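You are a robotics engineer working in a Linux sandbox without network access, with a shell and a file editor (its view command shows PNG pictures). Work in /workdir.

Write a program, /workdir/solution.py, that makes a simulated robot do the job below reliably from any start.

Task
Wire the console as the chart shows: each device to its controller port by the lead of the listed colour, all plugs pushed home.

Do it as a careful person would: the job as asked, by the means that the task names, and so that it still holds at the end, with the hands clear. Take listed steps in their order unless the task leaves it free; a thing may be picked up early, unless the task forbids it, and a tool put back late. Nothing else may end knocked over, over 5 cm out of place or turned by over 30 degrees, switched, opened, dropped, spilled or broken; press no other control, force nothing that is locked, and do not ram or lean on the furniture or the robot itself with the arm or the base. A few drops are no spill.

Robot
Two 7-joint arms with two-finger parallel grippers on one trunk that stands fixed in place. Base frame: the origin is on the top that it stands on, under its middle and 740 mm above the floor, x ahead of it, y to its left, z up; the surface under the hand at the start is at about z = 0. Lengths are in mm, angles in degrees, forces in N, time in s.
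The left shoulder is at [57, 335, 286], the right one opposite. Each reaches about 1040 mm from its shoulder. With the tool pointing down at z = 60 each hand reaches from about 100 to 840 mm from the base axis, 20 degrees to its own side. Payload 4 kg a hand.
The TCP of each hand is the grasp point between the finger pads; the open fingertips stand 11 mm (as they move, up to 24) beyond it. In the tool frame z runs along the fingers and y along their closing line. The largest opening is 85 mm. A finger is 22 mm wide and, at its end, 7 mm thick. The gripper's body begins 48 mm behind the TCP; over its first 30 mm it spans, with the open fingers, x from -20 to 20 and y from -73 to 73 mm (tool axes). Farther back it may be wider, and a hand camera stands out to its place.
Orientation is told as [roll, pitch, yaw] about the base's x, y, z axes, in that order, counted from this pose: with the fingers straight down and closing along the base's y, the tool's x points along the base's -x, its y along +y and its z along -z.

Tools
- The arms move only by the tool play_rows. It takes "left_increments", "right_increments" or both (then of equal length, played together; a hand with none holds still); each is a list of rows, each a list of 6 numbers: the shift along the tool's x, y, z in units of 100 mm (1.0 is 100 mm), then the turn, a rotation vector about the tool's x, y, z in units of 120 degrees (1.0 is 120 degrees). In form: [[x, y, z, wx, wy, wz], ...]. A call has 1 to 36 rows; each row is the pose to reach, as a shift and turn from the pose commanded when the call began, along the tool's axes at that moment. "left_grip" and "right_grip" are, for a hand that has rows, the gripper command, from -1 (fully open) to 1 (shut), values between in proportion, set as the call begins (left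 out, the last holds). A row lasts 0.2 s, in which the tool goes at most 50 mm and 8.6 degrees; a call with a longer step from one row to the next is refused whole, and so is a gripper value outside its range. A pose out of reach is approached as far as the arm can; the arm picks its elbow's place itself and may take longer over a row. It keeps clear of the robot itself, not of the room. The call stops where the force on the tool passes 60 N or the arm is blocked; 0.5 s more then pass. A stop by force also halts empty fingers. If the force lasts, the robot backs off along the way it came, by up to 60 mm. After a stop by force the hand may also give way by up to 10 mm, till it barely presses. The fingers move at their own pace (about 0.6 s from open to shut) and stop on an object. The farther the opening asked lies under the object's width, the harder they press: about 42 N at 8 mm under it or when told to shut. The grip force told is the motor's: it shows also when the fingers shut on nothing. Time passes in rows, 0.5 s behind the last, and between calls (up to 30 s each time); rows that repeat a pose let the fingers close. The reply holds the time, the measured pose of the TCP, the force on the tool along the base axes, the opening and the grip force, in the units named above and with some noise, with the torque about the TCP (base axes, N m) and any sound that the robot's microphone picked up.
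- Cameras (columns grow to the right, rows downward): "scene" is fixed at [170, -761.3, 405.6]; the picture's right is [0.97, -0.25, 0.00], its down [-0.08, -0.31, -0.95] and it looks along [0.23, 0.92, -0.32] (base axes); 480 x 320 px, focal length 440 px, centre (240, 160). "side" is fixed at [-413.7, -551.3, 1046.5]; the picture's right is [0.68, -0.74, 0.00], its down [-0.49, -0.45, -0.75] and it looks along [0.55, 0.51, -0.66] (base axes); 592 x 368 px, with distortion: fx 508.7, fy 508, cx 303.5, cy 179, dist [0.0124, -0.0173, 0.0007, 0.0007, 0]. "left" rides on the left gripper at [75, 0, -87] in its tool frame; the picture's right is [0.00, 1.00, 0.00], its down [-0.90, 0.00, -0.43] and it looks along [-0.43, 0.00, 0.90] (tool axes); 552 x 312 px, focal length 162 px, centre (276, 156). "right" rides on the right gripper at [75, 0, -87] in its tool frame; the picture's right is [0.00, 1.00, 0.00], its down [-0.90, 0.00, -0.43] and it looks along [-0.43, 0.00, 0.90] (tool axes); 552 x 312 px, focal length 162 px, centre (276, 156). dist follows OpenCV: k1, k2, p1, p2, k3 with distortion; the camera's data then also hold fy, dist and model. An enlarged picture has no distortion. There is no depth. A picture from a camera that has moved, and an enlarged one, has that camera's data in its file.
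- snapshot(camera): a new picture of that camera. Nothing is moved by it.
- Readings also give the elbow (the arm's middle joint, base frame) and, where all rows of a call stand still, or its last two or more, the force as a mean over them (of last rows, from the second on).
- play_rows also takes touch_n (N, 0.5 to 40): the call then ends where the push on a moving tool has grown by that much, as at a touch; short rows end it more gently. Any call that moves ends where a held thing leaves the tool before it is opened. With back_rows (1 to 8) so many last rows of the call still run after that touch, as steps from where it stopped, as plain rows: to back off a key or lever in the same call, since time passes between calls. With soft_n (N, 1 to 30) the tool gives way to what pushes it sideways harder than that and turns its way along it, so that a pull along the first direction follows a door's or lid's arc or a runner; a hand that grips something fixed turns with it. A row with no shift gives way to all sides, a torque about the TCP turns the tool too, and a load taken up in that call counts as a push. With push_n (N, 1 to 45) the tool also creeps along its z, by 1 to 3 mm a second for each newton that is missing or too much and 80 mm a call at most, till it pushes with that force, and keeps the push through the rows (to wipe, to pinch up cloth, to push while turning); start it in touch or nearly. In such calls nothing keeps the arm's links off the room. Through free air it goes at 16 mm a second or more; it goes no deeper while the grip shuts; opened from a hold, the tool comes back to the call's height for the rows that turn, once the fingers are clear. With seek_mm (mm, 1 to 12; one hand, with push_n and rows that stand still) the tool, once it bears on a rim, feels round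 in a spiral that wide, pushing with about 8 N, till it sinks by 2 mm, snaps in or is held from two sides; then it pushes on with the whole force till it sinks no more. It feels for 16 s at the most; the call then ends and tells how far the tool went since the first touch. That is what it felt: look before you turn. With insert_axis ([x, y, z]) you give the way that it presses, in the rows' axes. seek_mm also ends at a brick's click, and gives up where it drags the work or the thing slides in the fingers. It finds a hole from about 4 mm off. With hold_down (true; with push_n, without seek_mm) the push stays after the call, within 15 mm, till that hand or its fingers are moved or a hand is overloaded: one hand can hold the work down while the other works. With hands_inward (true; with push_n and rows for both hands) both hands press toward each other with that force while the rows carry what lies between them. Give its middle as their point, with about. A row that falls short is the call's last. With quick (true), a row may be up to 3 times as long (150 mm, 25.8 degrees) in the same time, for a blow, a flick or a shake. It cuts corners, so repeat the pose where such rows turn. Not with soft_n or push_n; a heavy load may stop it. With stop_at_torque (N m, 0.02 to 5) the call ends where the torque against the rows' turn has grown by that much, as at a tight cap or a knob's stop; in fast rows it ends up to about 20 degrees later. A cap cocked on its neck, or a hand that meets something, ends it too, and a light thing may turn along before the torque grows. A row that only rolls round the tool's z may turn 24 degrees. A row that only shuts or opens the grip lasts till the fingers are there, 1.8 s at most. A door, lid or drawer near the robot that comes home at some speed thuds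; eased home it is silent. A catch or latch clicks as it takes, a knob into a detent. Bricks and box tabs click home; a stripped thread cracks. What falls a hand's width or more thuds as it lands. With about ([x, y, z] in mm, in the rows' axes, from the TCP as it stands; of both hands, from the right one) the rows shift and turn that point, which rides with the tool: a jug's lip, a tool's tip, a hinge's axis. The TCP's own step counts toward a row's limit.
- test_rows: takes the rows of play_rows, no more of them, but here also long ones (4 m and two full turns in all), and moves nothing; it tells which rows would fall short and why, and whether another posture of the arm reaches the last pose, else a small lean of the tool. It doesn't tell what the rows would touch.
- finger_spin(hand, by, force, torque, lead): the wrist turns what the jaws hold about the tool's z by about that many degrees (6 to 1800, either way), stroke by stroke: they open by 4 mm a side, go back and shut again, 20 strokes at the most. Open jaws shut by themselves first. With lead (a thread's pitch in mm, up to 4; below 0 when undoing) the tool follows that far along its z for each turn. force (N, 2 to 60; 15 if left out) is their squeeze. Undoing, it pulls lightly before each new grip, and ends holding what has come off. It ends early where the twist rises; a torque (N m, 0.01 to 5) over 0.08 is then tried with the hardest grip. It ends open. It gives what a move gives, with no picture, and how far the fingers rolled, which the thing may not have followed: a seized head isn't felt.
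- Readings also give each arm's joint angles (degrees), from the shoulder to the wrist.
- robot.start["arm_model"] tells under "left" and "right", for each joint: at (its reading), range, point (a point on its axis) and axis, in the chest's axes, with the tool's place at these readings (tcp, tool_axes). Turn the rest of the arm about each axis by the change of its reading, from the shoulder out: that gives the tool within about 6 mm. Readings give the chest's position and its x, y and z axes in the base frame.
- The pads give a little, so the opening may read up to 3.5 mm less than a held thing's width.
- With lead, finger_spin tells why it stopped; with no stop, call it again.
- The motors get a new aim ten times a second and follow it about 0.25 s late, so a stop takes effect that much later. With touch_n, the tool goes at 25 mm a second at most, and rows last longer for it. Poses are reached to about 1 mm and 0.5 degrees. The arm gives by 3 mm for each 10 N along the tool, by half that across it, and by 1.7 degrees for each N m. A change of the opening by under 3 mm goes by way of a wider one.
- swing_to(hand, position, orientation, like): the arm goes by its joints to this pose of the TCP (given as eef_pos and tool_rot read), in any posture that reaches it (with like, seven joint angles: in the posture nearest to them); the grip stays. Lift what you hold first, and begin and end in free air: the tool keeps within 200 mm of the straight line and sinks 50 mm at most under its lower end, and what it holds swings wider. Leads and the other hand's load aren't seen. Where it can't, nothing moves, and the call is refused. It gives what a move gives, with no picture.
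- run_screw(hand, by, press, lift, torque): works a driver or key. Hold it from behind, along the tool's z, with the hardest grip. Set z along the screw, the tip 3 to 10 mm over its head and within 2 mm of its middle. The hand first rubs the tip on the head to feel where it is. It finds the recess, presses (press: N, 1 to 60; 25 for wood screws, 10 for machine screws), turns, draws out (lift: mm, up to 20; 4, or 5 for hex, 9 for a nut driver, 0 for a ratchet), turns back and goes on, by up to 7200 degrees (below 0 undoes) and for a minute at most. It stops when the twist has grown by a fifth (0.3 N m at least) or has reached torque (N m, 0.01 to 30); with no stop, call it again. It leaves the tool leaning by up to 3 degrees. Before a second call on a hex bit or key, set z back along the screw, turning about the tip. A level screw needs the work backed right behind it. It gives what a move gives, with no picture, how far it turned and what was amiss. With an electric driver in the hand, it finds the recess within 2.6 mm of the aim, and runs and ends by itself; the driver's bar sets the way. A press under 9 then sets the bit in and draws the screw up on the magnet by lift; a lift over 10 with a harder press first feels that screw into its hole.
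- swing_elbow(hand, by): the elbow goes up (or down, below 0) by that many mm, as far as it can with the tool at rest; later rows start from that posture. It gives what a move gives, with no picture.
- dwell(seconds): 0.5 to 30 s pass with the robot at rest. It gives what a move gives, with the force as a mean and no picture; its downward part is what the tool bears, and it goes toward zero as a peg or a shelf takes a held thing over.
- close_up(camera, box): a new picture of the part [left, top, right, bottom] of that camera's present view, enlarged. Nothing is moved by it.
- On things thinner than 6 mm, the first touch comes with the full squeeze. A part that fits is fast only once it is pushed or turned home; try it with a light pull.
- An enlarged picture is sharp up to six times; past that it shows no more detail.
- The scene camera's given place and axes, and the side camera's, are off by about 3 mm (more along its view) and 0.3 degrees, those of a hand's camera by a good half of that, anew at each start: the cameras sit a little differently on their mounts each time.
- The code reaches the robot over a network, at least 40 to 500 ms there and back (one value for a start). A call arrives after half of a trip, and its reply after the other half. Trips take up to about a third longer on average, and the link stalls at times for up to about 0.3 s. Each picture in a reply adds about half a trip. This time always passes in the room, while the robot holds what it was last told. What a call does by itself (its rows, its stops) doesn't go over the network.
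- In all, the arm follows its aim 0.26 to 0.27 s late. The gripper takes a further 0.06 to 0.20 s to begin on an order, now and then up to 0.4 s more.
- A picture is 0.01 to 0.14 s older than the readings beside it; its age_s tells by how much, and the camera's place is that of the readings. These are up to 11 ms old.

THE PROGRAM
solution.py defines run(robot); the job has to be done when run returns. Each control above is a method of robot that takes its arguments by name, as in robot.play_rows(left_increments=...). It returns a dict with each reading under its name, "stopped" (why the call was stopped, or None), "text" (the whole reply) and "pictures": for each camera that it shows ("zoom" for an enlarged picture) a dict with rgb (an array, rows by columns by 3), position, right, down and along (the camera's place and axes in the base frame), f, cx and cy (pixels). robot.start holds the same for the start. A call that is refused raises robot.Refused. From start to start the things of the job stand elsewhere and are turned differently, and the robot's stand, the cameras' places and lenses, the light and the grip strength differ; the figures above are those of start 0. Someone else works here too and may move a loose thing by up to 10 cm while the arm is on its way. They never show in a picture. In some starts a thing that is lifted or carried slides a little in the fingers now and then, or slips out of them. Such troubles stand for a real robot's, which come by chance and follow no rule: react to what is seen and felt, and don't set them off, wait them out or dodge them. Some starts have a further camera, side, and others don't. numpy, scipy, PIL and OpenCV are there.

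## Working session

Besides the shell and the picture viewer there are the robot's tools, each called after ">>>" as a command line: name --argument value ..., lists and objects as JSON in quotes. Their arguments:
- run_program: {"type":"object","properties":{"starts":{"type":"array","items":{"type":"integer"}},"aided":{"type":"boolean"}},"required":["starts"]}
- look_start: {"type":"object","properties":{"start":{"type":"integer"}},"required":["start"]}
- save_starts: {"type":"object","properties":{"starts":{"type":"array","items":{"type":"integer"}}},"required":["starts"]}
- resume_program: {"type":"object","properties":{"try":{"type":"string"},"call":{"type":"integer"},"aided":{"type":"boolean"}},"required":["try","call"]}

Start 0 reads:
time_s: 0.0
left_eef_pos: [421.2, 623.3, 275.3]
left_tool_rot: [0.0, 0.0, 0.0]
left_force: [-0.4, 0.7, -0.3]
left_wrist_torque: [-0.02, 0.02, 0.01]
left_grip_width: 85.5
left_finger_force: 0.0
left_joint angles: [-27.9, 23.1, 16.8, 83.9, -6.8, 74.0, -134.6]
left_elbow: [204.3, 414.1, 671.1]
right_eef_pos: [375.4, 24.1, 286.1]
right_tool_rot: [0.0, 0.0, 0.0]
right_force: [0.4, -0.3, 0.1]
right_wrist_torque: [0.0, -0.01, -0.05]
right_grip_width: 85.0
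right_finger_force: 0.1
right_joint angles: [47.9, 23.7, -0.4, 80.2, 0.1, 76.1, 131.8]
right_elbow: [174.0, -209.0, 670.0]
chest position: [-0.1, 0.2, 285.8]
chest axes: [[1.0, 0.0004, 0.0], [-0.0004, 1.0, 0.0], [0.0, 0.0, 1.0]]
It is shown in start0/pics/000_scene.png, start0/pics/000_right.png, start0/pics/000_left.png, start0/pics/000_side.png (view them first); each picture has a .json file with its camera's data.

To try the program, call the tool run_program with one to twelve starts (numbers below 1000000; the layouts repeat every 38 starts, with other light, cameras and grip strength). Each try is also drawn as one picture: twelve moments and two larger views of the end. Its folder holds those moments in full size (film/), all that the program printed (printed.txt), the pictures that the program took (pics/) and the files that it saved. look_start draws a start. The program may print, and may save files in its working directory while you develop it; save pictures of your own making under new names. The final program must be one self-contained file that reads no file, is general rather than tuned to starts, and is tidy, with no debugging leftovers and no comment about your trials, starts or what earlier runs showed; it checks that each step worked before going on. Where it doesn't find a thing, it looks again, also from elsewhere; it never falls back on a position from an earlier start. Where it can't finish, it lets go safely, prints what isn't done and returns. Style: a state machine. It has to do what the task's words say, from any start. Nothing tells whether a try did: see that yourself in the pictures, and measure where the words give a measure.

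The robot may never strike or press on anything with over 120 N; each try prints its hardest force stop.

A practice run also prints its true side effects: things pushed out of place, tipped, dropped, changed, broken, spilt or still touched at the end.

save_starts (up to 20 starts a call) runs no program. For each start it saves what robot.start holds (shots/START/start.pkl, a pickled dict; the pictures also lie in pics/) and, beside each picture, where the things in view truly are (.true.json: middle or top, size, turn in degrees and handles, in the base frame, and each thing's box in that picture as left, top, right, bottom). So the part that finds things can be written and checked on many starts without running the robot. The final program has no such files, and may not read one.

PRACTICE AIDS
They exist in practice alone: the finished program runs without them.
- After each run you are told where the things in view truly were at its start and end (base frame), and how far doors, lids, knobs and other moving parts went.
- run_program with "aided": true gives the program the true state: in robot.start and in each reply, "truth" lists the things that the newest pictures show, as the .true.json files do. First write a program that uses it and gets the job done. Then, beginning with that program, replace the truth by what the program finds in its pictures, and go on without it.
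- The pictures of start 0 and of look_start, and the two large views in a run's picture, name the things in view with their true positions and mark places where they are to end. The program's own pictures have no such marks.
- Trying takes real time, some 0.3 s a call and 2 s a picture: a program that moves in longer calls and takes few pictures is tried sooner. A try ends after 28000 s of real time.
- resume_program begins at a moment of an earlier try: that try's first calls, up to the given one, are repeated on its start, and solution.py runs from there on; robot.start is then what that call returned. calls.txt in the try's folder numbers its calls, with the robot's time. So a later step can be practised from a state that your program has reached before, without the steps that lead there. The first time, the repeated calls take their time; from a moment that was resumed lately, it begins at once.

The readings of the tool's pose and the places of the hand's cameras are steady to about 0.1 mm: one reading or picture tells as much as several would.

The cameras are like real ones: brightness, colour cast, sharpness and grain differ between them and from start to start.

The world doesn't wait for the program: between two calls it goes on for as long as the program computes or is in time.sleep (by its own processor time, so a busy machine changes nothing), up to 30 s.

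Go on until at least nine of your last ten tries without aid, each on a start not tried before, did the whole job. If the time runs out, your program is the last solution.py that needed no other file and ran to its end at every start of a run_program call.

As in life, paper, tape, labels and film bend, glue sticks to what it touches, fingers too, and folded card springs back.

```bash
cd /workdir; ls -laR . | head -50; cat start0/pics/*.json; nproc; free -g; python3 -V; pip list 2>/dev/null
```

```text
.:
total 16
drwxr-xr-x  4 agent agent 4096 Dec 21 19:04 .
drwxr-xr-x 22 root  root  4096 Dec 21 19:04 ..
drwxr-xr-x  2 agent agent 4096 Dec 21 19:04 pics
drwxr-xr-x  3 agent agent 4096 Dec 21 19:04 start0

./pics:
total 8
drwxr-xr-x 2 agent agent 4096 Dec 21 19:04 .
drwxr-xr-x 4 agent agent 4096 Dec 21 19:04 ..

./start0:
total 12
drwxr-xr-x 3 agent agent 4096 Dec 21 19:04 .
drwxr-xr-x 4 agent agent 4096 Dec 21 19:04 ..
drwxr-xr-x 2 agent agent 4096 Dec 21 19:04 pics

./start0/pics:
total 1020
drwxr-xr-x 2 agent agent   4096 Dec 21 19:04 .
drwxr-xr-x 3 agent agent   4096 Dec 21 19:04 ..
-rw-r--r-- 1 agent agent    193 Jan  1  1970 000_left.json
-rw-r--r-- 1 agent agent 226786 Jan  1  1970 000_left.png
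-rw-r--r-- 1 agent agent    191 Jan  1  1970 000_right.json
-rw-r--r-- 1 agent agent 243134 Jan  1  1970 000_right.png
-rw-r--r-- 1 agent agent    195 Jan  1  1970 000_scene.json
-rw-r--r-- 1 agent agent 225632 Jan  1  1970 000_scene.png
-rw-r--r-- 1 agent agent    275 Jan  1  1970 000_side.json
-rw-r--r-- 1 agent agent 311445 Jan  1  1970 000_side.png
{"position": [347.1, 622.7, 362.2], "right": [-0.0005, 1.0, -0.0001], "down": [0.9031, 0.0005, 0.4294], "along": [0.4294, 0.0001, -0.9031], "f": 161.7, "cx": 276.0, "cy": 156.0, "age_s": 0.124}{"position": [300.7, 23.9, 373.6], "right": [-0.0008, 1.0, 0.0003], "down": [0.9031, 0.0005, 0.4295], "along": [0.4295, 0.0005, -0.9031], "f": 161.7, "cx": 276.0, "cy": 156.0, "age_s": 0.115}{"position": [170.0, -761.3, 405.6], "right": [0.9693, -0.2459, 0.0], "down": [-0.078, -0.3076, -0.9483], "along": [0.2332, 0.9192, -0.3173], "f": 439.6, "cx": 240.0, "cy": 160.0, "age_s": 0.114}{"position": [-413.7, -551.3, 1046.5], "right": [0.675, -0.7378, 0.0], "down": [-0.4869, -0.4454, -0.7513], "along": [0.5544, 0.5072, -0.6599], "f": 508.7, "cx": 303.5, "cy": 179.0, "fy": 508.0, "dist": [0.0124, -0.0173, 0.0007, 0.0007, 0], "model": "radial", "age_s": 0.118}2
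               total        used        free      shared  buff/cache   available
Mem:               3           0           3           0           0           3
Swap:              0           0           0
Python 3.13.15
```

View /workdir/start0/pics/000_scene.png

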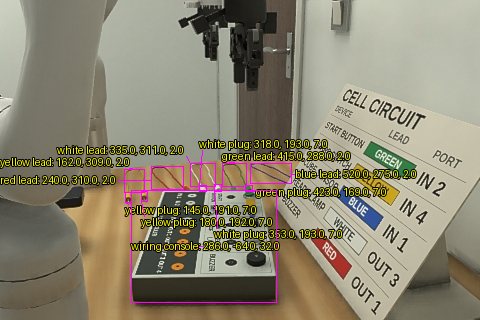

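View /workdir/start0/pics/000_right.png

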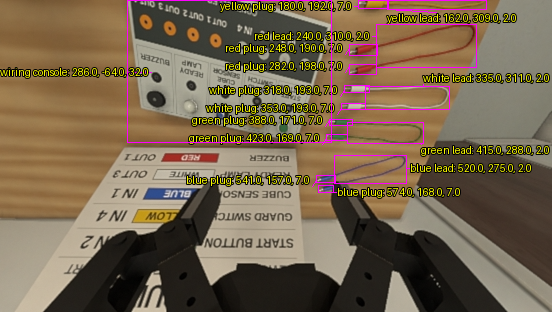

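View /workdir/start0/pics/000_left.png

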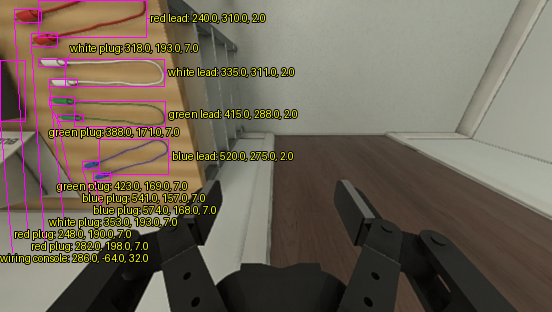

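View /workdir/start0/pics/000_side.png

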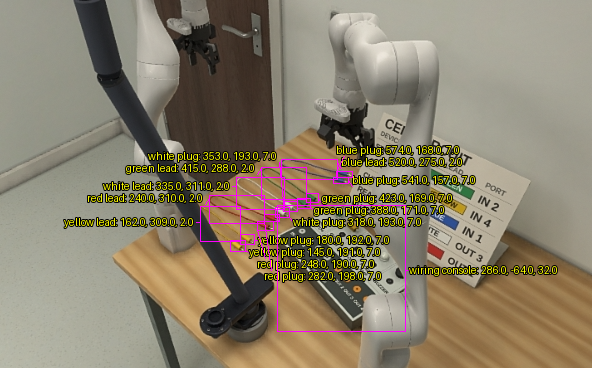

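>>> save_starts --starts '[0,1,2,3,4,5,6,7,8,9,10,11,12,13,14,15,16,17,18,19]'

```text
shots/0: start.pkl, pics/000_scene.true.json, pics/000_right.true.json, pics/000_left.true.json, pics/000_side.true.json
shots/1: start.pkl, pics/000_scene.true.json, pics/000_right.true.json, pics/000_left.true.json, pics/000_side.true.json
shots/2: start.pkl, pics/000_scene.true.json, pics/000_right.true.json, pics/000_left.true.json, pics/000_side.true.json
shots/3: start.pkl, pics/000_scene.true.json, pics/000_right.true.json, pics/000_left.true.json, pics/000_side.true.json
shots/4: start.pkl, pics/000_scene.true.json, pics/000_right.true.json, pics/000_left.true.json, pics/000_side.true.json
shots/5: start.pkl, pics/000_scene.true.json, pics/000_right.true.json, pics/000_left.true.json, pics/000_side.true.json
shots/6: start.pkl, pics/000_scene.true.json, pics/000_right.true.json, pics/000_left.true.json, pics/000_side.true.json
shots/7: start.pkl, pics/000_scene.true.json, pics/000_right.true.json, pics/000_left.true.json, pics/000_side.true.json
shots/8: start.pkl, pics/000_scene.true.json, pics/000_right.true.json, pics/000_left.true.json, pics/000_side.true.json
shots/9: start.pkl, pics/000_scene.true.json, pics/000_right.true.json, pics/000_left.true.json, pics/000_side.true.json
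shots/10: start.pkl, pics/000_scene.true.json, pics/000_right.true.json, pics/000_left.true.json, pics/000_side.true.json
shots/11: start.pkl, pics/000_scene.true.json, pics/000_right.true.json, pics/000_left.true.json, pics/000_side.true.json
shots/12: start.pkl, pics/000_scene.true.json, pics/000_right.true.json, pics/000_left.true.json, pics/000_side.true.json
shots/13: start.pkl, pics/000_scene.true.json, pics/000_right.true.json, pics/000_left.true.json, pics/000_side.true.json
shots/14: start.pkl, pics/000_scene.true.json, pics/000_right.true.json, pics/000_left.true.json, pics/000_side.true.json
shots/15: start.pkl, pics/000_scene.true.json, pics/000_right.true.json, pics/000_left.true.json, pics/000_side.true.json
shots/16: start.pkl, pics/000_scene.true.json, pics/000_right.true.json, pics/000_left.true.json, pics/000_side.true.json
shots/17: start.pkl, pics/000_scene.true.json, pics/000_right.true.json, pics/000_left.true.json, pics/000_side.true.json
shots/18: start.pkl, pics/000_scene.true.json, pics/000_right.true.json, pics/000_left.true.json, pics/000_side.true.json
shots/19: start.pkl, pics/000_scene.true.json, pics/000_right.true.json, pics/000_left.true.json, pics/000_side.true.json
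```

>>> save_starts --starts '[20,21,22,23,24,25,26,27]'

```text
shots/20: start.pkl, pics/000_scene.true.json, pics/000_right.true.json, pics/000_left.true.json, pics/000_side.true.json
shots/21: start.pkl, pics/000_scene.true.json, pics/000_right.true.json, pics/000_left.true.json, pics/000_side.true.json
shots/22: start.pkl, pics/000_scene.true.json, pics/000_right.true.json, pics/000_left.true.json, pics/000_side.true.json
shots/23: start.pkl, pics/000_scene.true.json, pics/000_right.true.json, pics/000_left.true.json, pics/000_side.true.json
shots/24: start.pkl, pics/000_scene.true.json, pics/000_right.true.json, pics/000_left.true.json, pics/000_side.true.json
shots/25: start.pkl, pics/000_scene.true.json, pics/000_right.true.json, pics/000_left.true.json, pics/000_side.true.json
shots/26: start.pkl, pics/000_scene.true.json, pics/000_right.true.json, pics/000_left.true.json, pics/000_side.true.json
shots/27: start.pkl, pics/000_scene.true.json, pics/000_right.true.json, pics/000_left.true.json, pics/000_side.true.json
```

```bash
cd /workdir; mkdir -p dev view; cat > dev/mont.py <<'E'
import pickle,sys,numpy as np,cv2
def mont(ims,cols,path,labels=None,scale=1):
    h=max(i.shape[0] for i in ims);w=max(i.shape[1] for i in ims)
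    rows=(len(ims)+cols-1)//cols
    M=np.zeros((rows*h,cols*w,3),np.uint8)
    for k,i in enumerate(ims):
        r,c=divmod(k,cols)
        if i.ndim==2: i=np.dstack([i]*3)
        M[r*h:r*h+i.shape[0],c*w:c*w+i.shape[1]]=i
        if labels: cv2.putText(M,str(labels[k]),(c*w+3,r*h+14),0,0.5,(255,0,255),1)
    if scale!=1: M=cv2.resize(M,None,fx=scale,fy=scale,interpolation=cv2.INTER_CUBIC)
    cv2.imwrite(path,M[...,::-1])
def load(s): return pickle.load(open(f'/workdir/shots/{s}/start.pkl','rb'))
E
cd dev; python3 -c "
from mont import *
for cam in ['scene','right','left','side']:
  for a in (0,12):
    S=list(range(a,a+12))
    mont([load(s)['pictures'][cam]['rgb'] for s in S],3,f'../view/{cam}{a}.png',S)
import json,glob
for s in range(28):
    d=load(s); T={}
    for f in glob.glob(f'../shots/{s}/pics/*.true.json'):
        for t in json.load(open(f))['things']:
            T[(t['name'],tuple(t['centre']))]=t
    print(s,d['left_eef_pos'],d['right_eef_pos'],d['right_tool_rot'],d['chest position'],list(d['pictures']),d['pictures']['right']['rgb'].shape,d['pictures']['right']['f'],d['pictures']['scene']['position'])
    for k,t in sorted(T.items()):
        if 'plug' not in k[0]: print('    ',k,t.get('size'),t.get('yaw'))
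"
```

```text
0 [421.2, 623.3, 275.3] [375.4, 24.1, 286.1] [0.0, 0.0, 0.0] [-0.1, 0.2, 285.8] ['scene', 'right', 'left', 'side'] (312, 552, 3) 161.7 [ 170.  -761.3  405.6]
     ('blue lead', (520.0, 275.0, 2.0)) None None
     ('green lead', (415.0, 288.0, 2.0)) None None
     ('red lead', (240.0, 310.0, 2.0)) None None
     ('white lead', (335.0, 311.0, 2.0)) None None
     ('wiring console', (286.0, -64.0, 32.0)) [320.0, 210.0, 63.0] -103.0
     ('yellow lead', (162.0, 309.0, 2.0)) None None
1 [444.4, 461.2, 346.7] [370.7, 65.1, 265.5] [0.1, 0.0, 0.0] [-0.1, 0.0, 285.7] ['scene', 'right', 'left', 'side'] (312, 552, 3) 161.7 [254.  947.8 447.6]
     ('blue lead', (542.0, 300.0, 2.0)) None None
     ('green lead', (395.0, 304.0, 2.0)) None None
     ('red lead', (281.0, 311.0, 2.0)) None None
     ('white lead', (339.0, 307.0, 2.0)) None None
     ('wiring console', (297.0, -37.0, 32.0)) [320.0, 210.0, 63.0] -94.0
     ('yellow lead', (158.0, 297.0, 2.0)) None None
2 [425.5, 460.6, 325.1] [375.6, 20.4, 328.8] [0.0, 0.0, 0.0] [-0.0, 0.0, 285.6] ['scene', 'right', 'left', 'side'] (312, 552, 3) 161.7 [ 319.4  100.1 1059. ]
     ('blue lead', (629.0, 476.0, 2.0)) None None
     ('green lead', (455.0, 497.0, 2.0)) None None
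     ('red lead', (317.0, 544.0, 2.0)) None None
     ('white lead', (396.0, 502.0, 2.0)) None None
     ('wiring chart', (594.0, 103.0, 133.0)) [420.0, 193.0, 265.0] -90.0
     ('yellow lead', (216.0, 541.0, 2.0)) None None
3 [428.8, 480.4, 258.8] [376.0, 0.9, 326.8] [0.0, 0.0, 0.0] [0.2, -0.0, 285.8] ['scene', 'right', 'left', 'side'] (312, 552, 3) 161.7 [ 156.7   59.9 1022.3]
     ('blue lead', (507.0, 562.0, 2.0)) None None
     ('green lead', (386.0, 539.0, 3.0)) None None
     ('red lead', (239.0, 577.0, 6.0)) None None
     ('white lead', (334.0, 559.0, 3.0)) None None
     ('wiring chart', (572.0, 171.0, 133.0)) [420.0, 193.0, 265.0] -89.0
     ('yellow lead', (216.0, 536.0, 3.0)) None None
4 [420.1, 624.2, 283.8] [372.6, 52.3, 332.8] [0.0, 0.0, 0.0] [0.0, -0.1, 285.8] ['scene', 'right', 'left', 'side'] (312, 552, 3) 161.7 [ -84.7 -221.8  699.6]
     ('blue lead', (534.0, 562.0, 2.0)) None None
     ('green lead', (466.0, 544.0, 2.0)) None None
     ('red lead', (317.0, 557.0, 4.0)) None None
     ('white lead', (375.0, 531.0, 2.0)) None None
     ('wiring console', (377.0, 157.0, 32.0)) [320.0, 210.0, 63.0] -90.0
     ('yellow lead', (286.0, 543.0, 3.0)) None None
5 [464.3, 619.3, 305.7] [376.3, 5.9, 282.5] [0.0, 0.0, 0.0] [-0.1, -0.0, 285.9] ['scene', 'right', 'left', 'side'] (312, 552, 3) 161.7 [-228.3 -210.   675.2]
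     ('blue lead', (538.0, 457.0, 2.0)) None None
     ('green lead', (456.0, 452.0, 2.0)) None None
     ('red lead', (344.0, 495.0, 2.0)) None None
     ('white lead', (386.0, 425.0, 2.0)) None None
     ('wiring console', (343.0, 57.0, 32.0)) [320.0, 210.0, 63.0] -85.0
     ('yellow lead', (263.0, 433.0, 2.0)) None None
6 [510.8, 527.7, 295.5] [375.8, 14.2, 345.9] [0.0, 0.0, 0.0] [0.0, -0.0, 285.7] ['scene', 'right', 'left', 'side'] (312, 552, 3) 161.7 [ 21.1  24.6 972.5]
     ('blue lead', (530.0, 507.0, 2.0)) None None
     ('green lead', (449.0, 473.0, 2.0)) None None
     ('red lead', (281.0, 484.0, 2.0)) None None
     ('white lead', (385.0, 507.0, 2.0)) None None
     ('wiring console', (353.0, 117.0, 32.0)) [320.0, 210.0, 63.0] -81.0
     ('yellow lead', (172.0, 493.0, 2.0)) None None
7 [463.7, 592.4, 291.9] [369.6, 71.1, 323.1] [0.0, 0.0, 0.0] [-0.0, -0.1, 285.8] ['scene', 'right', 'left', 'side'] (312, 552, 3) 161.7 [-202.1 -187.1  813.6]
     ('blue lead', (501.0, 399.0, 2.0)) None None
     ('green lead', (410.0, 395.0, 2.0)) None None
     ('red lead', (254.0, 406.0, 2.0)) None None
     ('white lead', (317.0, 367.0, 2.0)) None None
     ('wiring chart', (559.0, 21.0, 133.0)) [420.0, 193.0, 265.0] -93.0
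     ('yellow lead', (186.0, 365.0, 2.0)) None None
8 [340.0, 309.3, 358.5] [374.1, 40.1, 291.1] [0.0, 0.0, 0.0] [0.1, -0.1, 285.8] ['scene', 'right', 'left', 'side'] (312, 552, 3) 161.7 [-361.4 -351.3  609.5]
     ('blue lead', (652.0, 114.0, 2.0)) None None
     ('green lead', (562.0, 214.0, 2.0)) None None
     ('red lead', (501.0, 284.0, 2.0)) None None
     ('white lead', (519.0, 248.0, 4.0)) None None
     ('wiring console', (266.0, 24.0, 32.0)) [320.0, 210.0, 63.0] -132.0
     ('yellow lead', (416.0, 379.0, 2.0)) None None
9 [433.2, 453.4, 256.8] [375.4, 23.3, 351.1] [0.0, 0.0, 0.0] [0.1, 0.1, 285.8] ['scene', 'right', 'left', 'side'] (312, 552, 3) 161.7 [ 275.9 -449.6  745.6]
     ('blue lead', (428.0, 515.0, 5.0)) None None
     ('green lead', (398.0, 509.0, 3.0)) None None
     ('red lead', (264.0, 511.0, 2.0)) None None
     ('white lead', (338.0, 501.0, 2.0)) None None
     ('wiring chart', (551.0, 58.0, 133.0)) [420.0, 193.0, 265.0] -84.0
     ('yellow lead', (131.0, 522.0, 2.0)) None None
10 [423.3, 496.3, 294.8] [373.3, 46.7, 346.8] [0.0, 0.0, 0.0] [-0.1, -0.0, 285.8] ['scene', 'right', 'left', 'side'] (312, 552, 3) 161.7 [ 133.9  209.9 1048.9]
     ('blue lead', (652.0, 100.0, 2.0)) None None
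     ('green lead', (574.0, 209.0, 2.0)) None None
     ('red lead', (470.0, 343.0, 2.0)) None None
     ('white lead', (516.0, 254.0, 2.0)) None None
     ('wiring console', (271.0, 40.0, 32.0)) [320.0, 210.0, 63.0] -138.0
     ('yellow lead', (385.0, 414.0, 2.0)) None None
11 [461.4, 505.0, 355.6] [373.3, 44.1, 299.7] [0.0, 0.0, 0.0] [0.1, -0.1, 286.0] ['scene', 'right', 'left', 'side'] (312, 552, 3) 161.7 [-363.2  191.6  781.3]
     ('blue lead', (639.0, 83.0, 2.0)) None None
     ('green lead', (572.0, 209.0, 2.0)) None None
     ('red lead', (474.0, 275.0, 3.0)) None None
     ('white lead', (533.0, 276.0, 3.0)) None None
     ('wiring console', (256.0, 17.0, 32.0)) [320.0, 210.0, 63.0] -131.0
     ('yellow lead', (362.0, 397.0, 2.0)) None None
12 [402.5, 471.2, 359.1] [375.7, 18.8, 293.6] [0.0, 0.0, 0.0] [0.1, 0.1, 285.8] ['scene', 'right', 'left', 'side'] (312, 552, 3) 161.7 [-76.5 137.2 999.6]
     ('blue lead', (620.0, 217.0, 2.0)) None None
     ('green lead', (542.0, 266.0, 2.0)) None None
     ('red lead', (431.0, 379.0, 2.0)) None None
     ('white lead', (516.0, 325.0, 2.0)) None None
     ('wiring chart', (381.0, -155.0, 133.0)) [420.0, 193.0, 265.0] -136.0
     ('yellow lead', (399.0, 486.0, 2.0)) None None
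13 [433.3, 615.2, 279.7] [372.6, 52.6, 280.8] [0.1, -0.1, 0.0] [0.0, -0.0, 285.7] ['scene', 'right', 'left', 'side'] (312, 552, 3) 161.7 [-173.8 -330.5  750.6]
     ('blue lead', (502.0, 369.0, 4.0)) None None
     ('green lead', (458.0, 397.0, 2.0)) None None
     ('red lead', (323.0, 428.0, 2.0)) None None
     ('white lead', (398.0, 389.0, 2.0)) None None
     ('wiring console', (347.0, 8.0, 32.0)) [320.0, 210.0, 63.0] -102.0
     ('yellow lead', (217.0, 414.0, 2.0)) None None
14 [405.0, 562.2, 298.3] [372.5, 52.6, 235.8] [0.0, -0.1, 0.1] [0.1, 0.1, 285.9] ['scene', 'right', 'left', 'side'] (312, 552, 3) 161.7 [  80.1 -802.4  488.4]
     ('blue lead', (494.0, 289.0, 2.0)) None None
     ('green lead', (403.0, 317.0, 2.0)) None None
     ('red lead', (265.0, 295.0, 3.0)) None None
     ('white lead', (337.0, 288.0, 2.0)) None None
     ('wiring console', (303.0, -46.0, 32.0)) [320.0, 210.0, 63.0] -88.0
     ('yellow lead', (221.0, 293.0, 3.0)) None None
15 [468.2, 417.1, 256.7] [375.6, -22.3, 290.5] [0.0, 0.0, 0.0] [0.0, -0.0, 286.0] ['scene', 'right', 'left', 'side'] (312, 552, 3) 161.7 [368.1 992.1 353. ]
     ('blue lead', (642.0, 135.0, 2.0)) None None
     ('green lead', (563.0, 201.0, 2.0)) None None
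     ('red lead', (497.0, 320.0, 2.0)) None None
     ('white lead', (533.0, 265.0, 2.0)) None None
     ('wiring chart', (400.0, -196.0, 133.0)) [420.0, 193.0, 265.0] -137.0
     ('yellow lead', (410.0, 349.0, 2.0)) None None
16 [453.5, 572.0, 303.9] [375.5, 22.4, 327.8] [0.0, 0.0, 0.0] [0.0, -0.0, 285.9] ['scene', 'right', 'left', 'side'] (312, 552, 3) 161.7 [  63.6 -783.1  451.4]
     ('blue lead', (438.0, 325.0, 3.0)) None None
     ('door lever', (722.0, 711.0, 281.0)) None None
     ('green lead', (404.0, 291.0, 2.0)) None None
     ('red lead', (264.0, 289.0, 2.0)) None None
     ('white lead', (335.0, 294.0, 2.0)) None None
     ('yellow lead', (209.0, 294.0, 2.0)) None None
17 [466.1, 481.6, 334.9] [375.9, 7.7, 357.6] [0.0, 0.0, 0.0] [0.1, -0.0, 285.6] ['scene', 'right', 'left', 'side'] (312, 552, 3) 161.7 [ 117.6 -749.1  337.7]
     ('blue lead', (456.0, 318.0, 2.0)) None None
     ('green lead', (398.0, 360.0, 4.0)) None None
     ('red lead', (232.0, 321.0, 3.0)) None None
     ('white lead', (351.0, 358.0, 3.0)) None None
     ('wiring chart', (562.0, -64.0, 133.0)) [420.0, 193.0, 265.0] -84.0
     ('yellow lead', (196.0, 336.0, 3.0)) None None
18 [413.7, 471.1, 354.1] [369.8, 70.0, 354.2] [0.1, 0.0, 0.0] [0.2, -0.0, 285.8] ['scene', 'right', 'left', 'side'] (312, 552, 3) 161.7 [ 220.3   11.9 1016. ]
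     ('blue lead', (459.0, 544.0, 3.0)) None None
     ('green lead', (417.0, 544.0, 3.0)) None None
     ('red lead', (183.0, 505.0, 2.0)) None None
     ('white lead', (351.0, 570.0, 2.0)) None None
     ('wiring chart', (575.0, 111.0, 133.0)) [420.0, 193.0, 265.0] -88.0
     ('yellow lead', (102.0, 548.0, 2.0)) None None
19 [475.1, 533.6, 289.9] [376.3, 4.4, 297.0] [0.0, 0.0, 0.0] [-0.1, 0.2, 285.8] ['scene', 'right', 'left', 'side'] (312, 552, 3) 161.7 [ 629.   217.6 1019.3]
     ('blue lead', (566.0, 572.0, 2.0)) None None
     ('green lead', (461.0, 523.0, 2.0)) None None
     ('red lead', (288.0, 521.0, 2.0)) None None
     ('white lead', (388.0, 536.0, 2.0)) None None
     ('wiring console', (379.0, 164.0, 32.0)) [320.0, 210.0, 63.0] -89.0
     ('yellow lead', (195.0, 536.0, 2.0)) None None
20 [453.3, 600.8, 271.8] [373.8, 43.4, 353.9] [0.1, 0.0, 0.0] [0.1, -0.1, 285.7] ['scene', 'right', 'left', 'side'] (312, 552, 3) 161.7 [ 234.1 -674.5  569. ]
     ('blue lead', (491.0, 313.0, 2.0)) None None
     ('door lever', (722.0, 712.0, 281.0)) None None
     ('green lead', (407.0, 277.0, 2.0)) None None
     ('red lead', (225.0, 267.0, 2.0)) None None
     ('white lead', (320.0, 272.0, 2.0)) None None
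     ('yellow lead', (151.0, 275.0, 2.0)) None None
21 [430.9, 455.2, 259.3] [376.0, 15.4, 327.4] [0.0, 0.0, 0.0] [0.0, -0.1, 285.8] ['scene', 'right', 'left', 'side'] (312, 552, 3) 161.7 [-227.1   70.1  896. ]
     ('blue lead', (641.0, 174.0, 2.0)) None None
     ('green lead', (572.0, 208.0, 2.0)) None None
     ('red lead', (477.0, 310.0, 2.0)) None None
     ('white lead', (516.0, 254.0, 2.0)) None None
     ('wiring chart', (394.0, -195.0, 133.0)) [420.0, 193.0, 265.0] -131.0
     ('yellow lead', (390.0, 413.0, 2.0)) None None
22 [467.3, 579.0, 276.1] [374.6, 35.0, 284.3] [0.0, 0.0, 0.0] [-0.0, -0.0, 285.8] ['scene', 'right', 'left', 'side'] (312, 552, 3) 161.7 [ -57.4 -268.8  836.6]
     ('blue lead', (515.0, 426.0, 2.0)) None None
     ('green lead', (404.0, 453.0, 2.0)) None None
     ('red lead', (284.0, 442.0, 3.0)) None None
     ('white lead', (324.0, 468.0, 3.0)) None None
     ('wiring console', (298.0, 70.0, 32.0)) [320.0, 210.0, 63.0] -77.0
     ('yellow lead', (206.0, 433.0, 6.0)) None None
23 [437.6, 612.1, 306.9] [451.5, 87.6, 276.5] [0.0, 0.0, 0.0] [-0.1, 0.1, 285.7] ['scene', 'right', 'left', 'side'] (312, 552, 3) 161.7 [-192.9 -342.3  730.6]
     ('blue lead', (582.0, 381.0, 2.0)) None None
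     ('green lead', (444.0, 376.0, 2.0)) None None
     ('red lead', (330.0, 377.0, 2.0)) None None
     ('white lead', (380.0, 357.0, 2.0)) None None
     ('wiring chart', (601.0, -40.0, 133.0)) [420.0, 193.0, 265.0] -95.0
     ('yellow lead', (249.0, 310.0, 2.0)) None None
24 [406.1, 477.7, 327.2] [376.2, -12.0, 315.8] [0.0, 0.0, 0.0] [-0.1, 0.1, 285.7] ['scene', 'right', 'left', 'side'] (312, 552, 3) 161.7 [ -19.3   76.5 1000.6]
     ('blue lead', (620.0, 137.0, 2.0)) None None
     ('green lead', (565.0, 204.0, 2.0)) None None
     ('red lead', (441.0, 351.0, 5.0)) None None
     ('white lead', (512.0, 270.0, 2.0)) None None
     ('wiring chart', (407.0, -186.0, 133.0)) [420.0, 193.0, 265.0] -134.0
     ('yellow lead', (407.0, 361.0, 3.0)) None None
25 [448.5, 583.4, 332.5] [372.7, 52.3, 334.5] [0.1, 0.0, 0.0] [-0.0, -0.1, 285.9] ['scene', 'right', 'left', 'side'] (312, 552, 3) 161.7 [ 165.9 -669.5  641.5]
     ('blue lead', (475.0, 276.0, 2.0)) None None
     ('door lever', (722.0, 712.0, 281.0)) None None
     ('green lead', (414.0, 347.0, 3.0)) None None
     ('red lead', (261.0, 272.0, 2.0)) None None
     ('white lead', (339.0, 267.0, 2.0)) None None
     ('yellow lead', (169.0, 325.0, 2.0)) None None
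26 [467.5, 594.6, 277.9] [376.2, 4.3, 296.9] [0.0, 0.0, 0.0] [-0.1, -0.1, 285.8] ['scene', 'right', 'left', 'side'] (312, 552, 3) 161.7 [  28.6 -321.7  808.3]
     ('blue lead', (474.0, 517.0, 3.0)) None None
     ('green lead', (449.0, 498.0, 5.0)) None None
     ('red lead', (244.0, 445.0, 2.0)) None None
     ('white lead', (391.0, 536.0, 2.0)) None None
     ('wiring console', (341.0, 107.0, 32.0)) [320.0, 210.0, 63.0] -87.0
     ('yellow lead', (162.0, 487.0, 2.0)) None None
27 [424.7, 621.4, 267.3] [370.4, 66.9, 287.2] [0.1, 0.0, 0.0] [0.2, 0.1, 285.8] ['scene', 'right', 'left', 'side'] (312, 552, 3) 161.7 [ 158.5 -614.4  564.2]
     ('blue lead', (558.0, 444.0, 2.0)) None None
     ('green lead', (464.0, 405.0, 2.0)) None None
     ('red lead', (284.0, 421.0, 4.0)) None None
     ('white lead', (392.0, 380.0, 2.0)) None None
     ('wiring console', (349.0, 36.0, 32.0)) [320.0, 210.0, 63.0] -87.0
     ('yellow lead', (290.0, 363.0, 2.0)) None None
```

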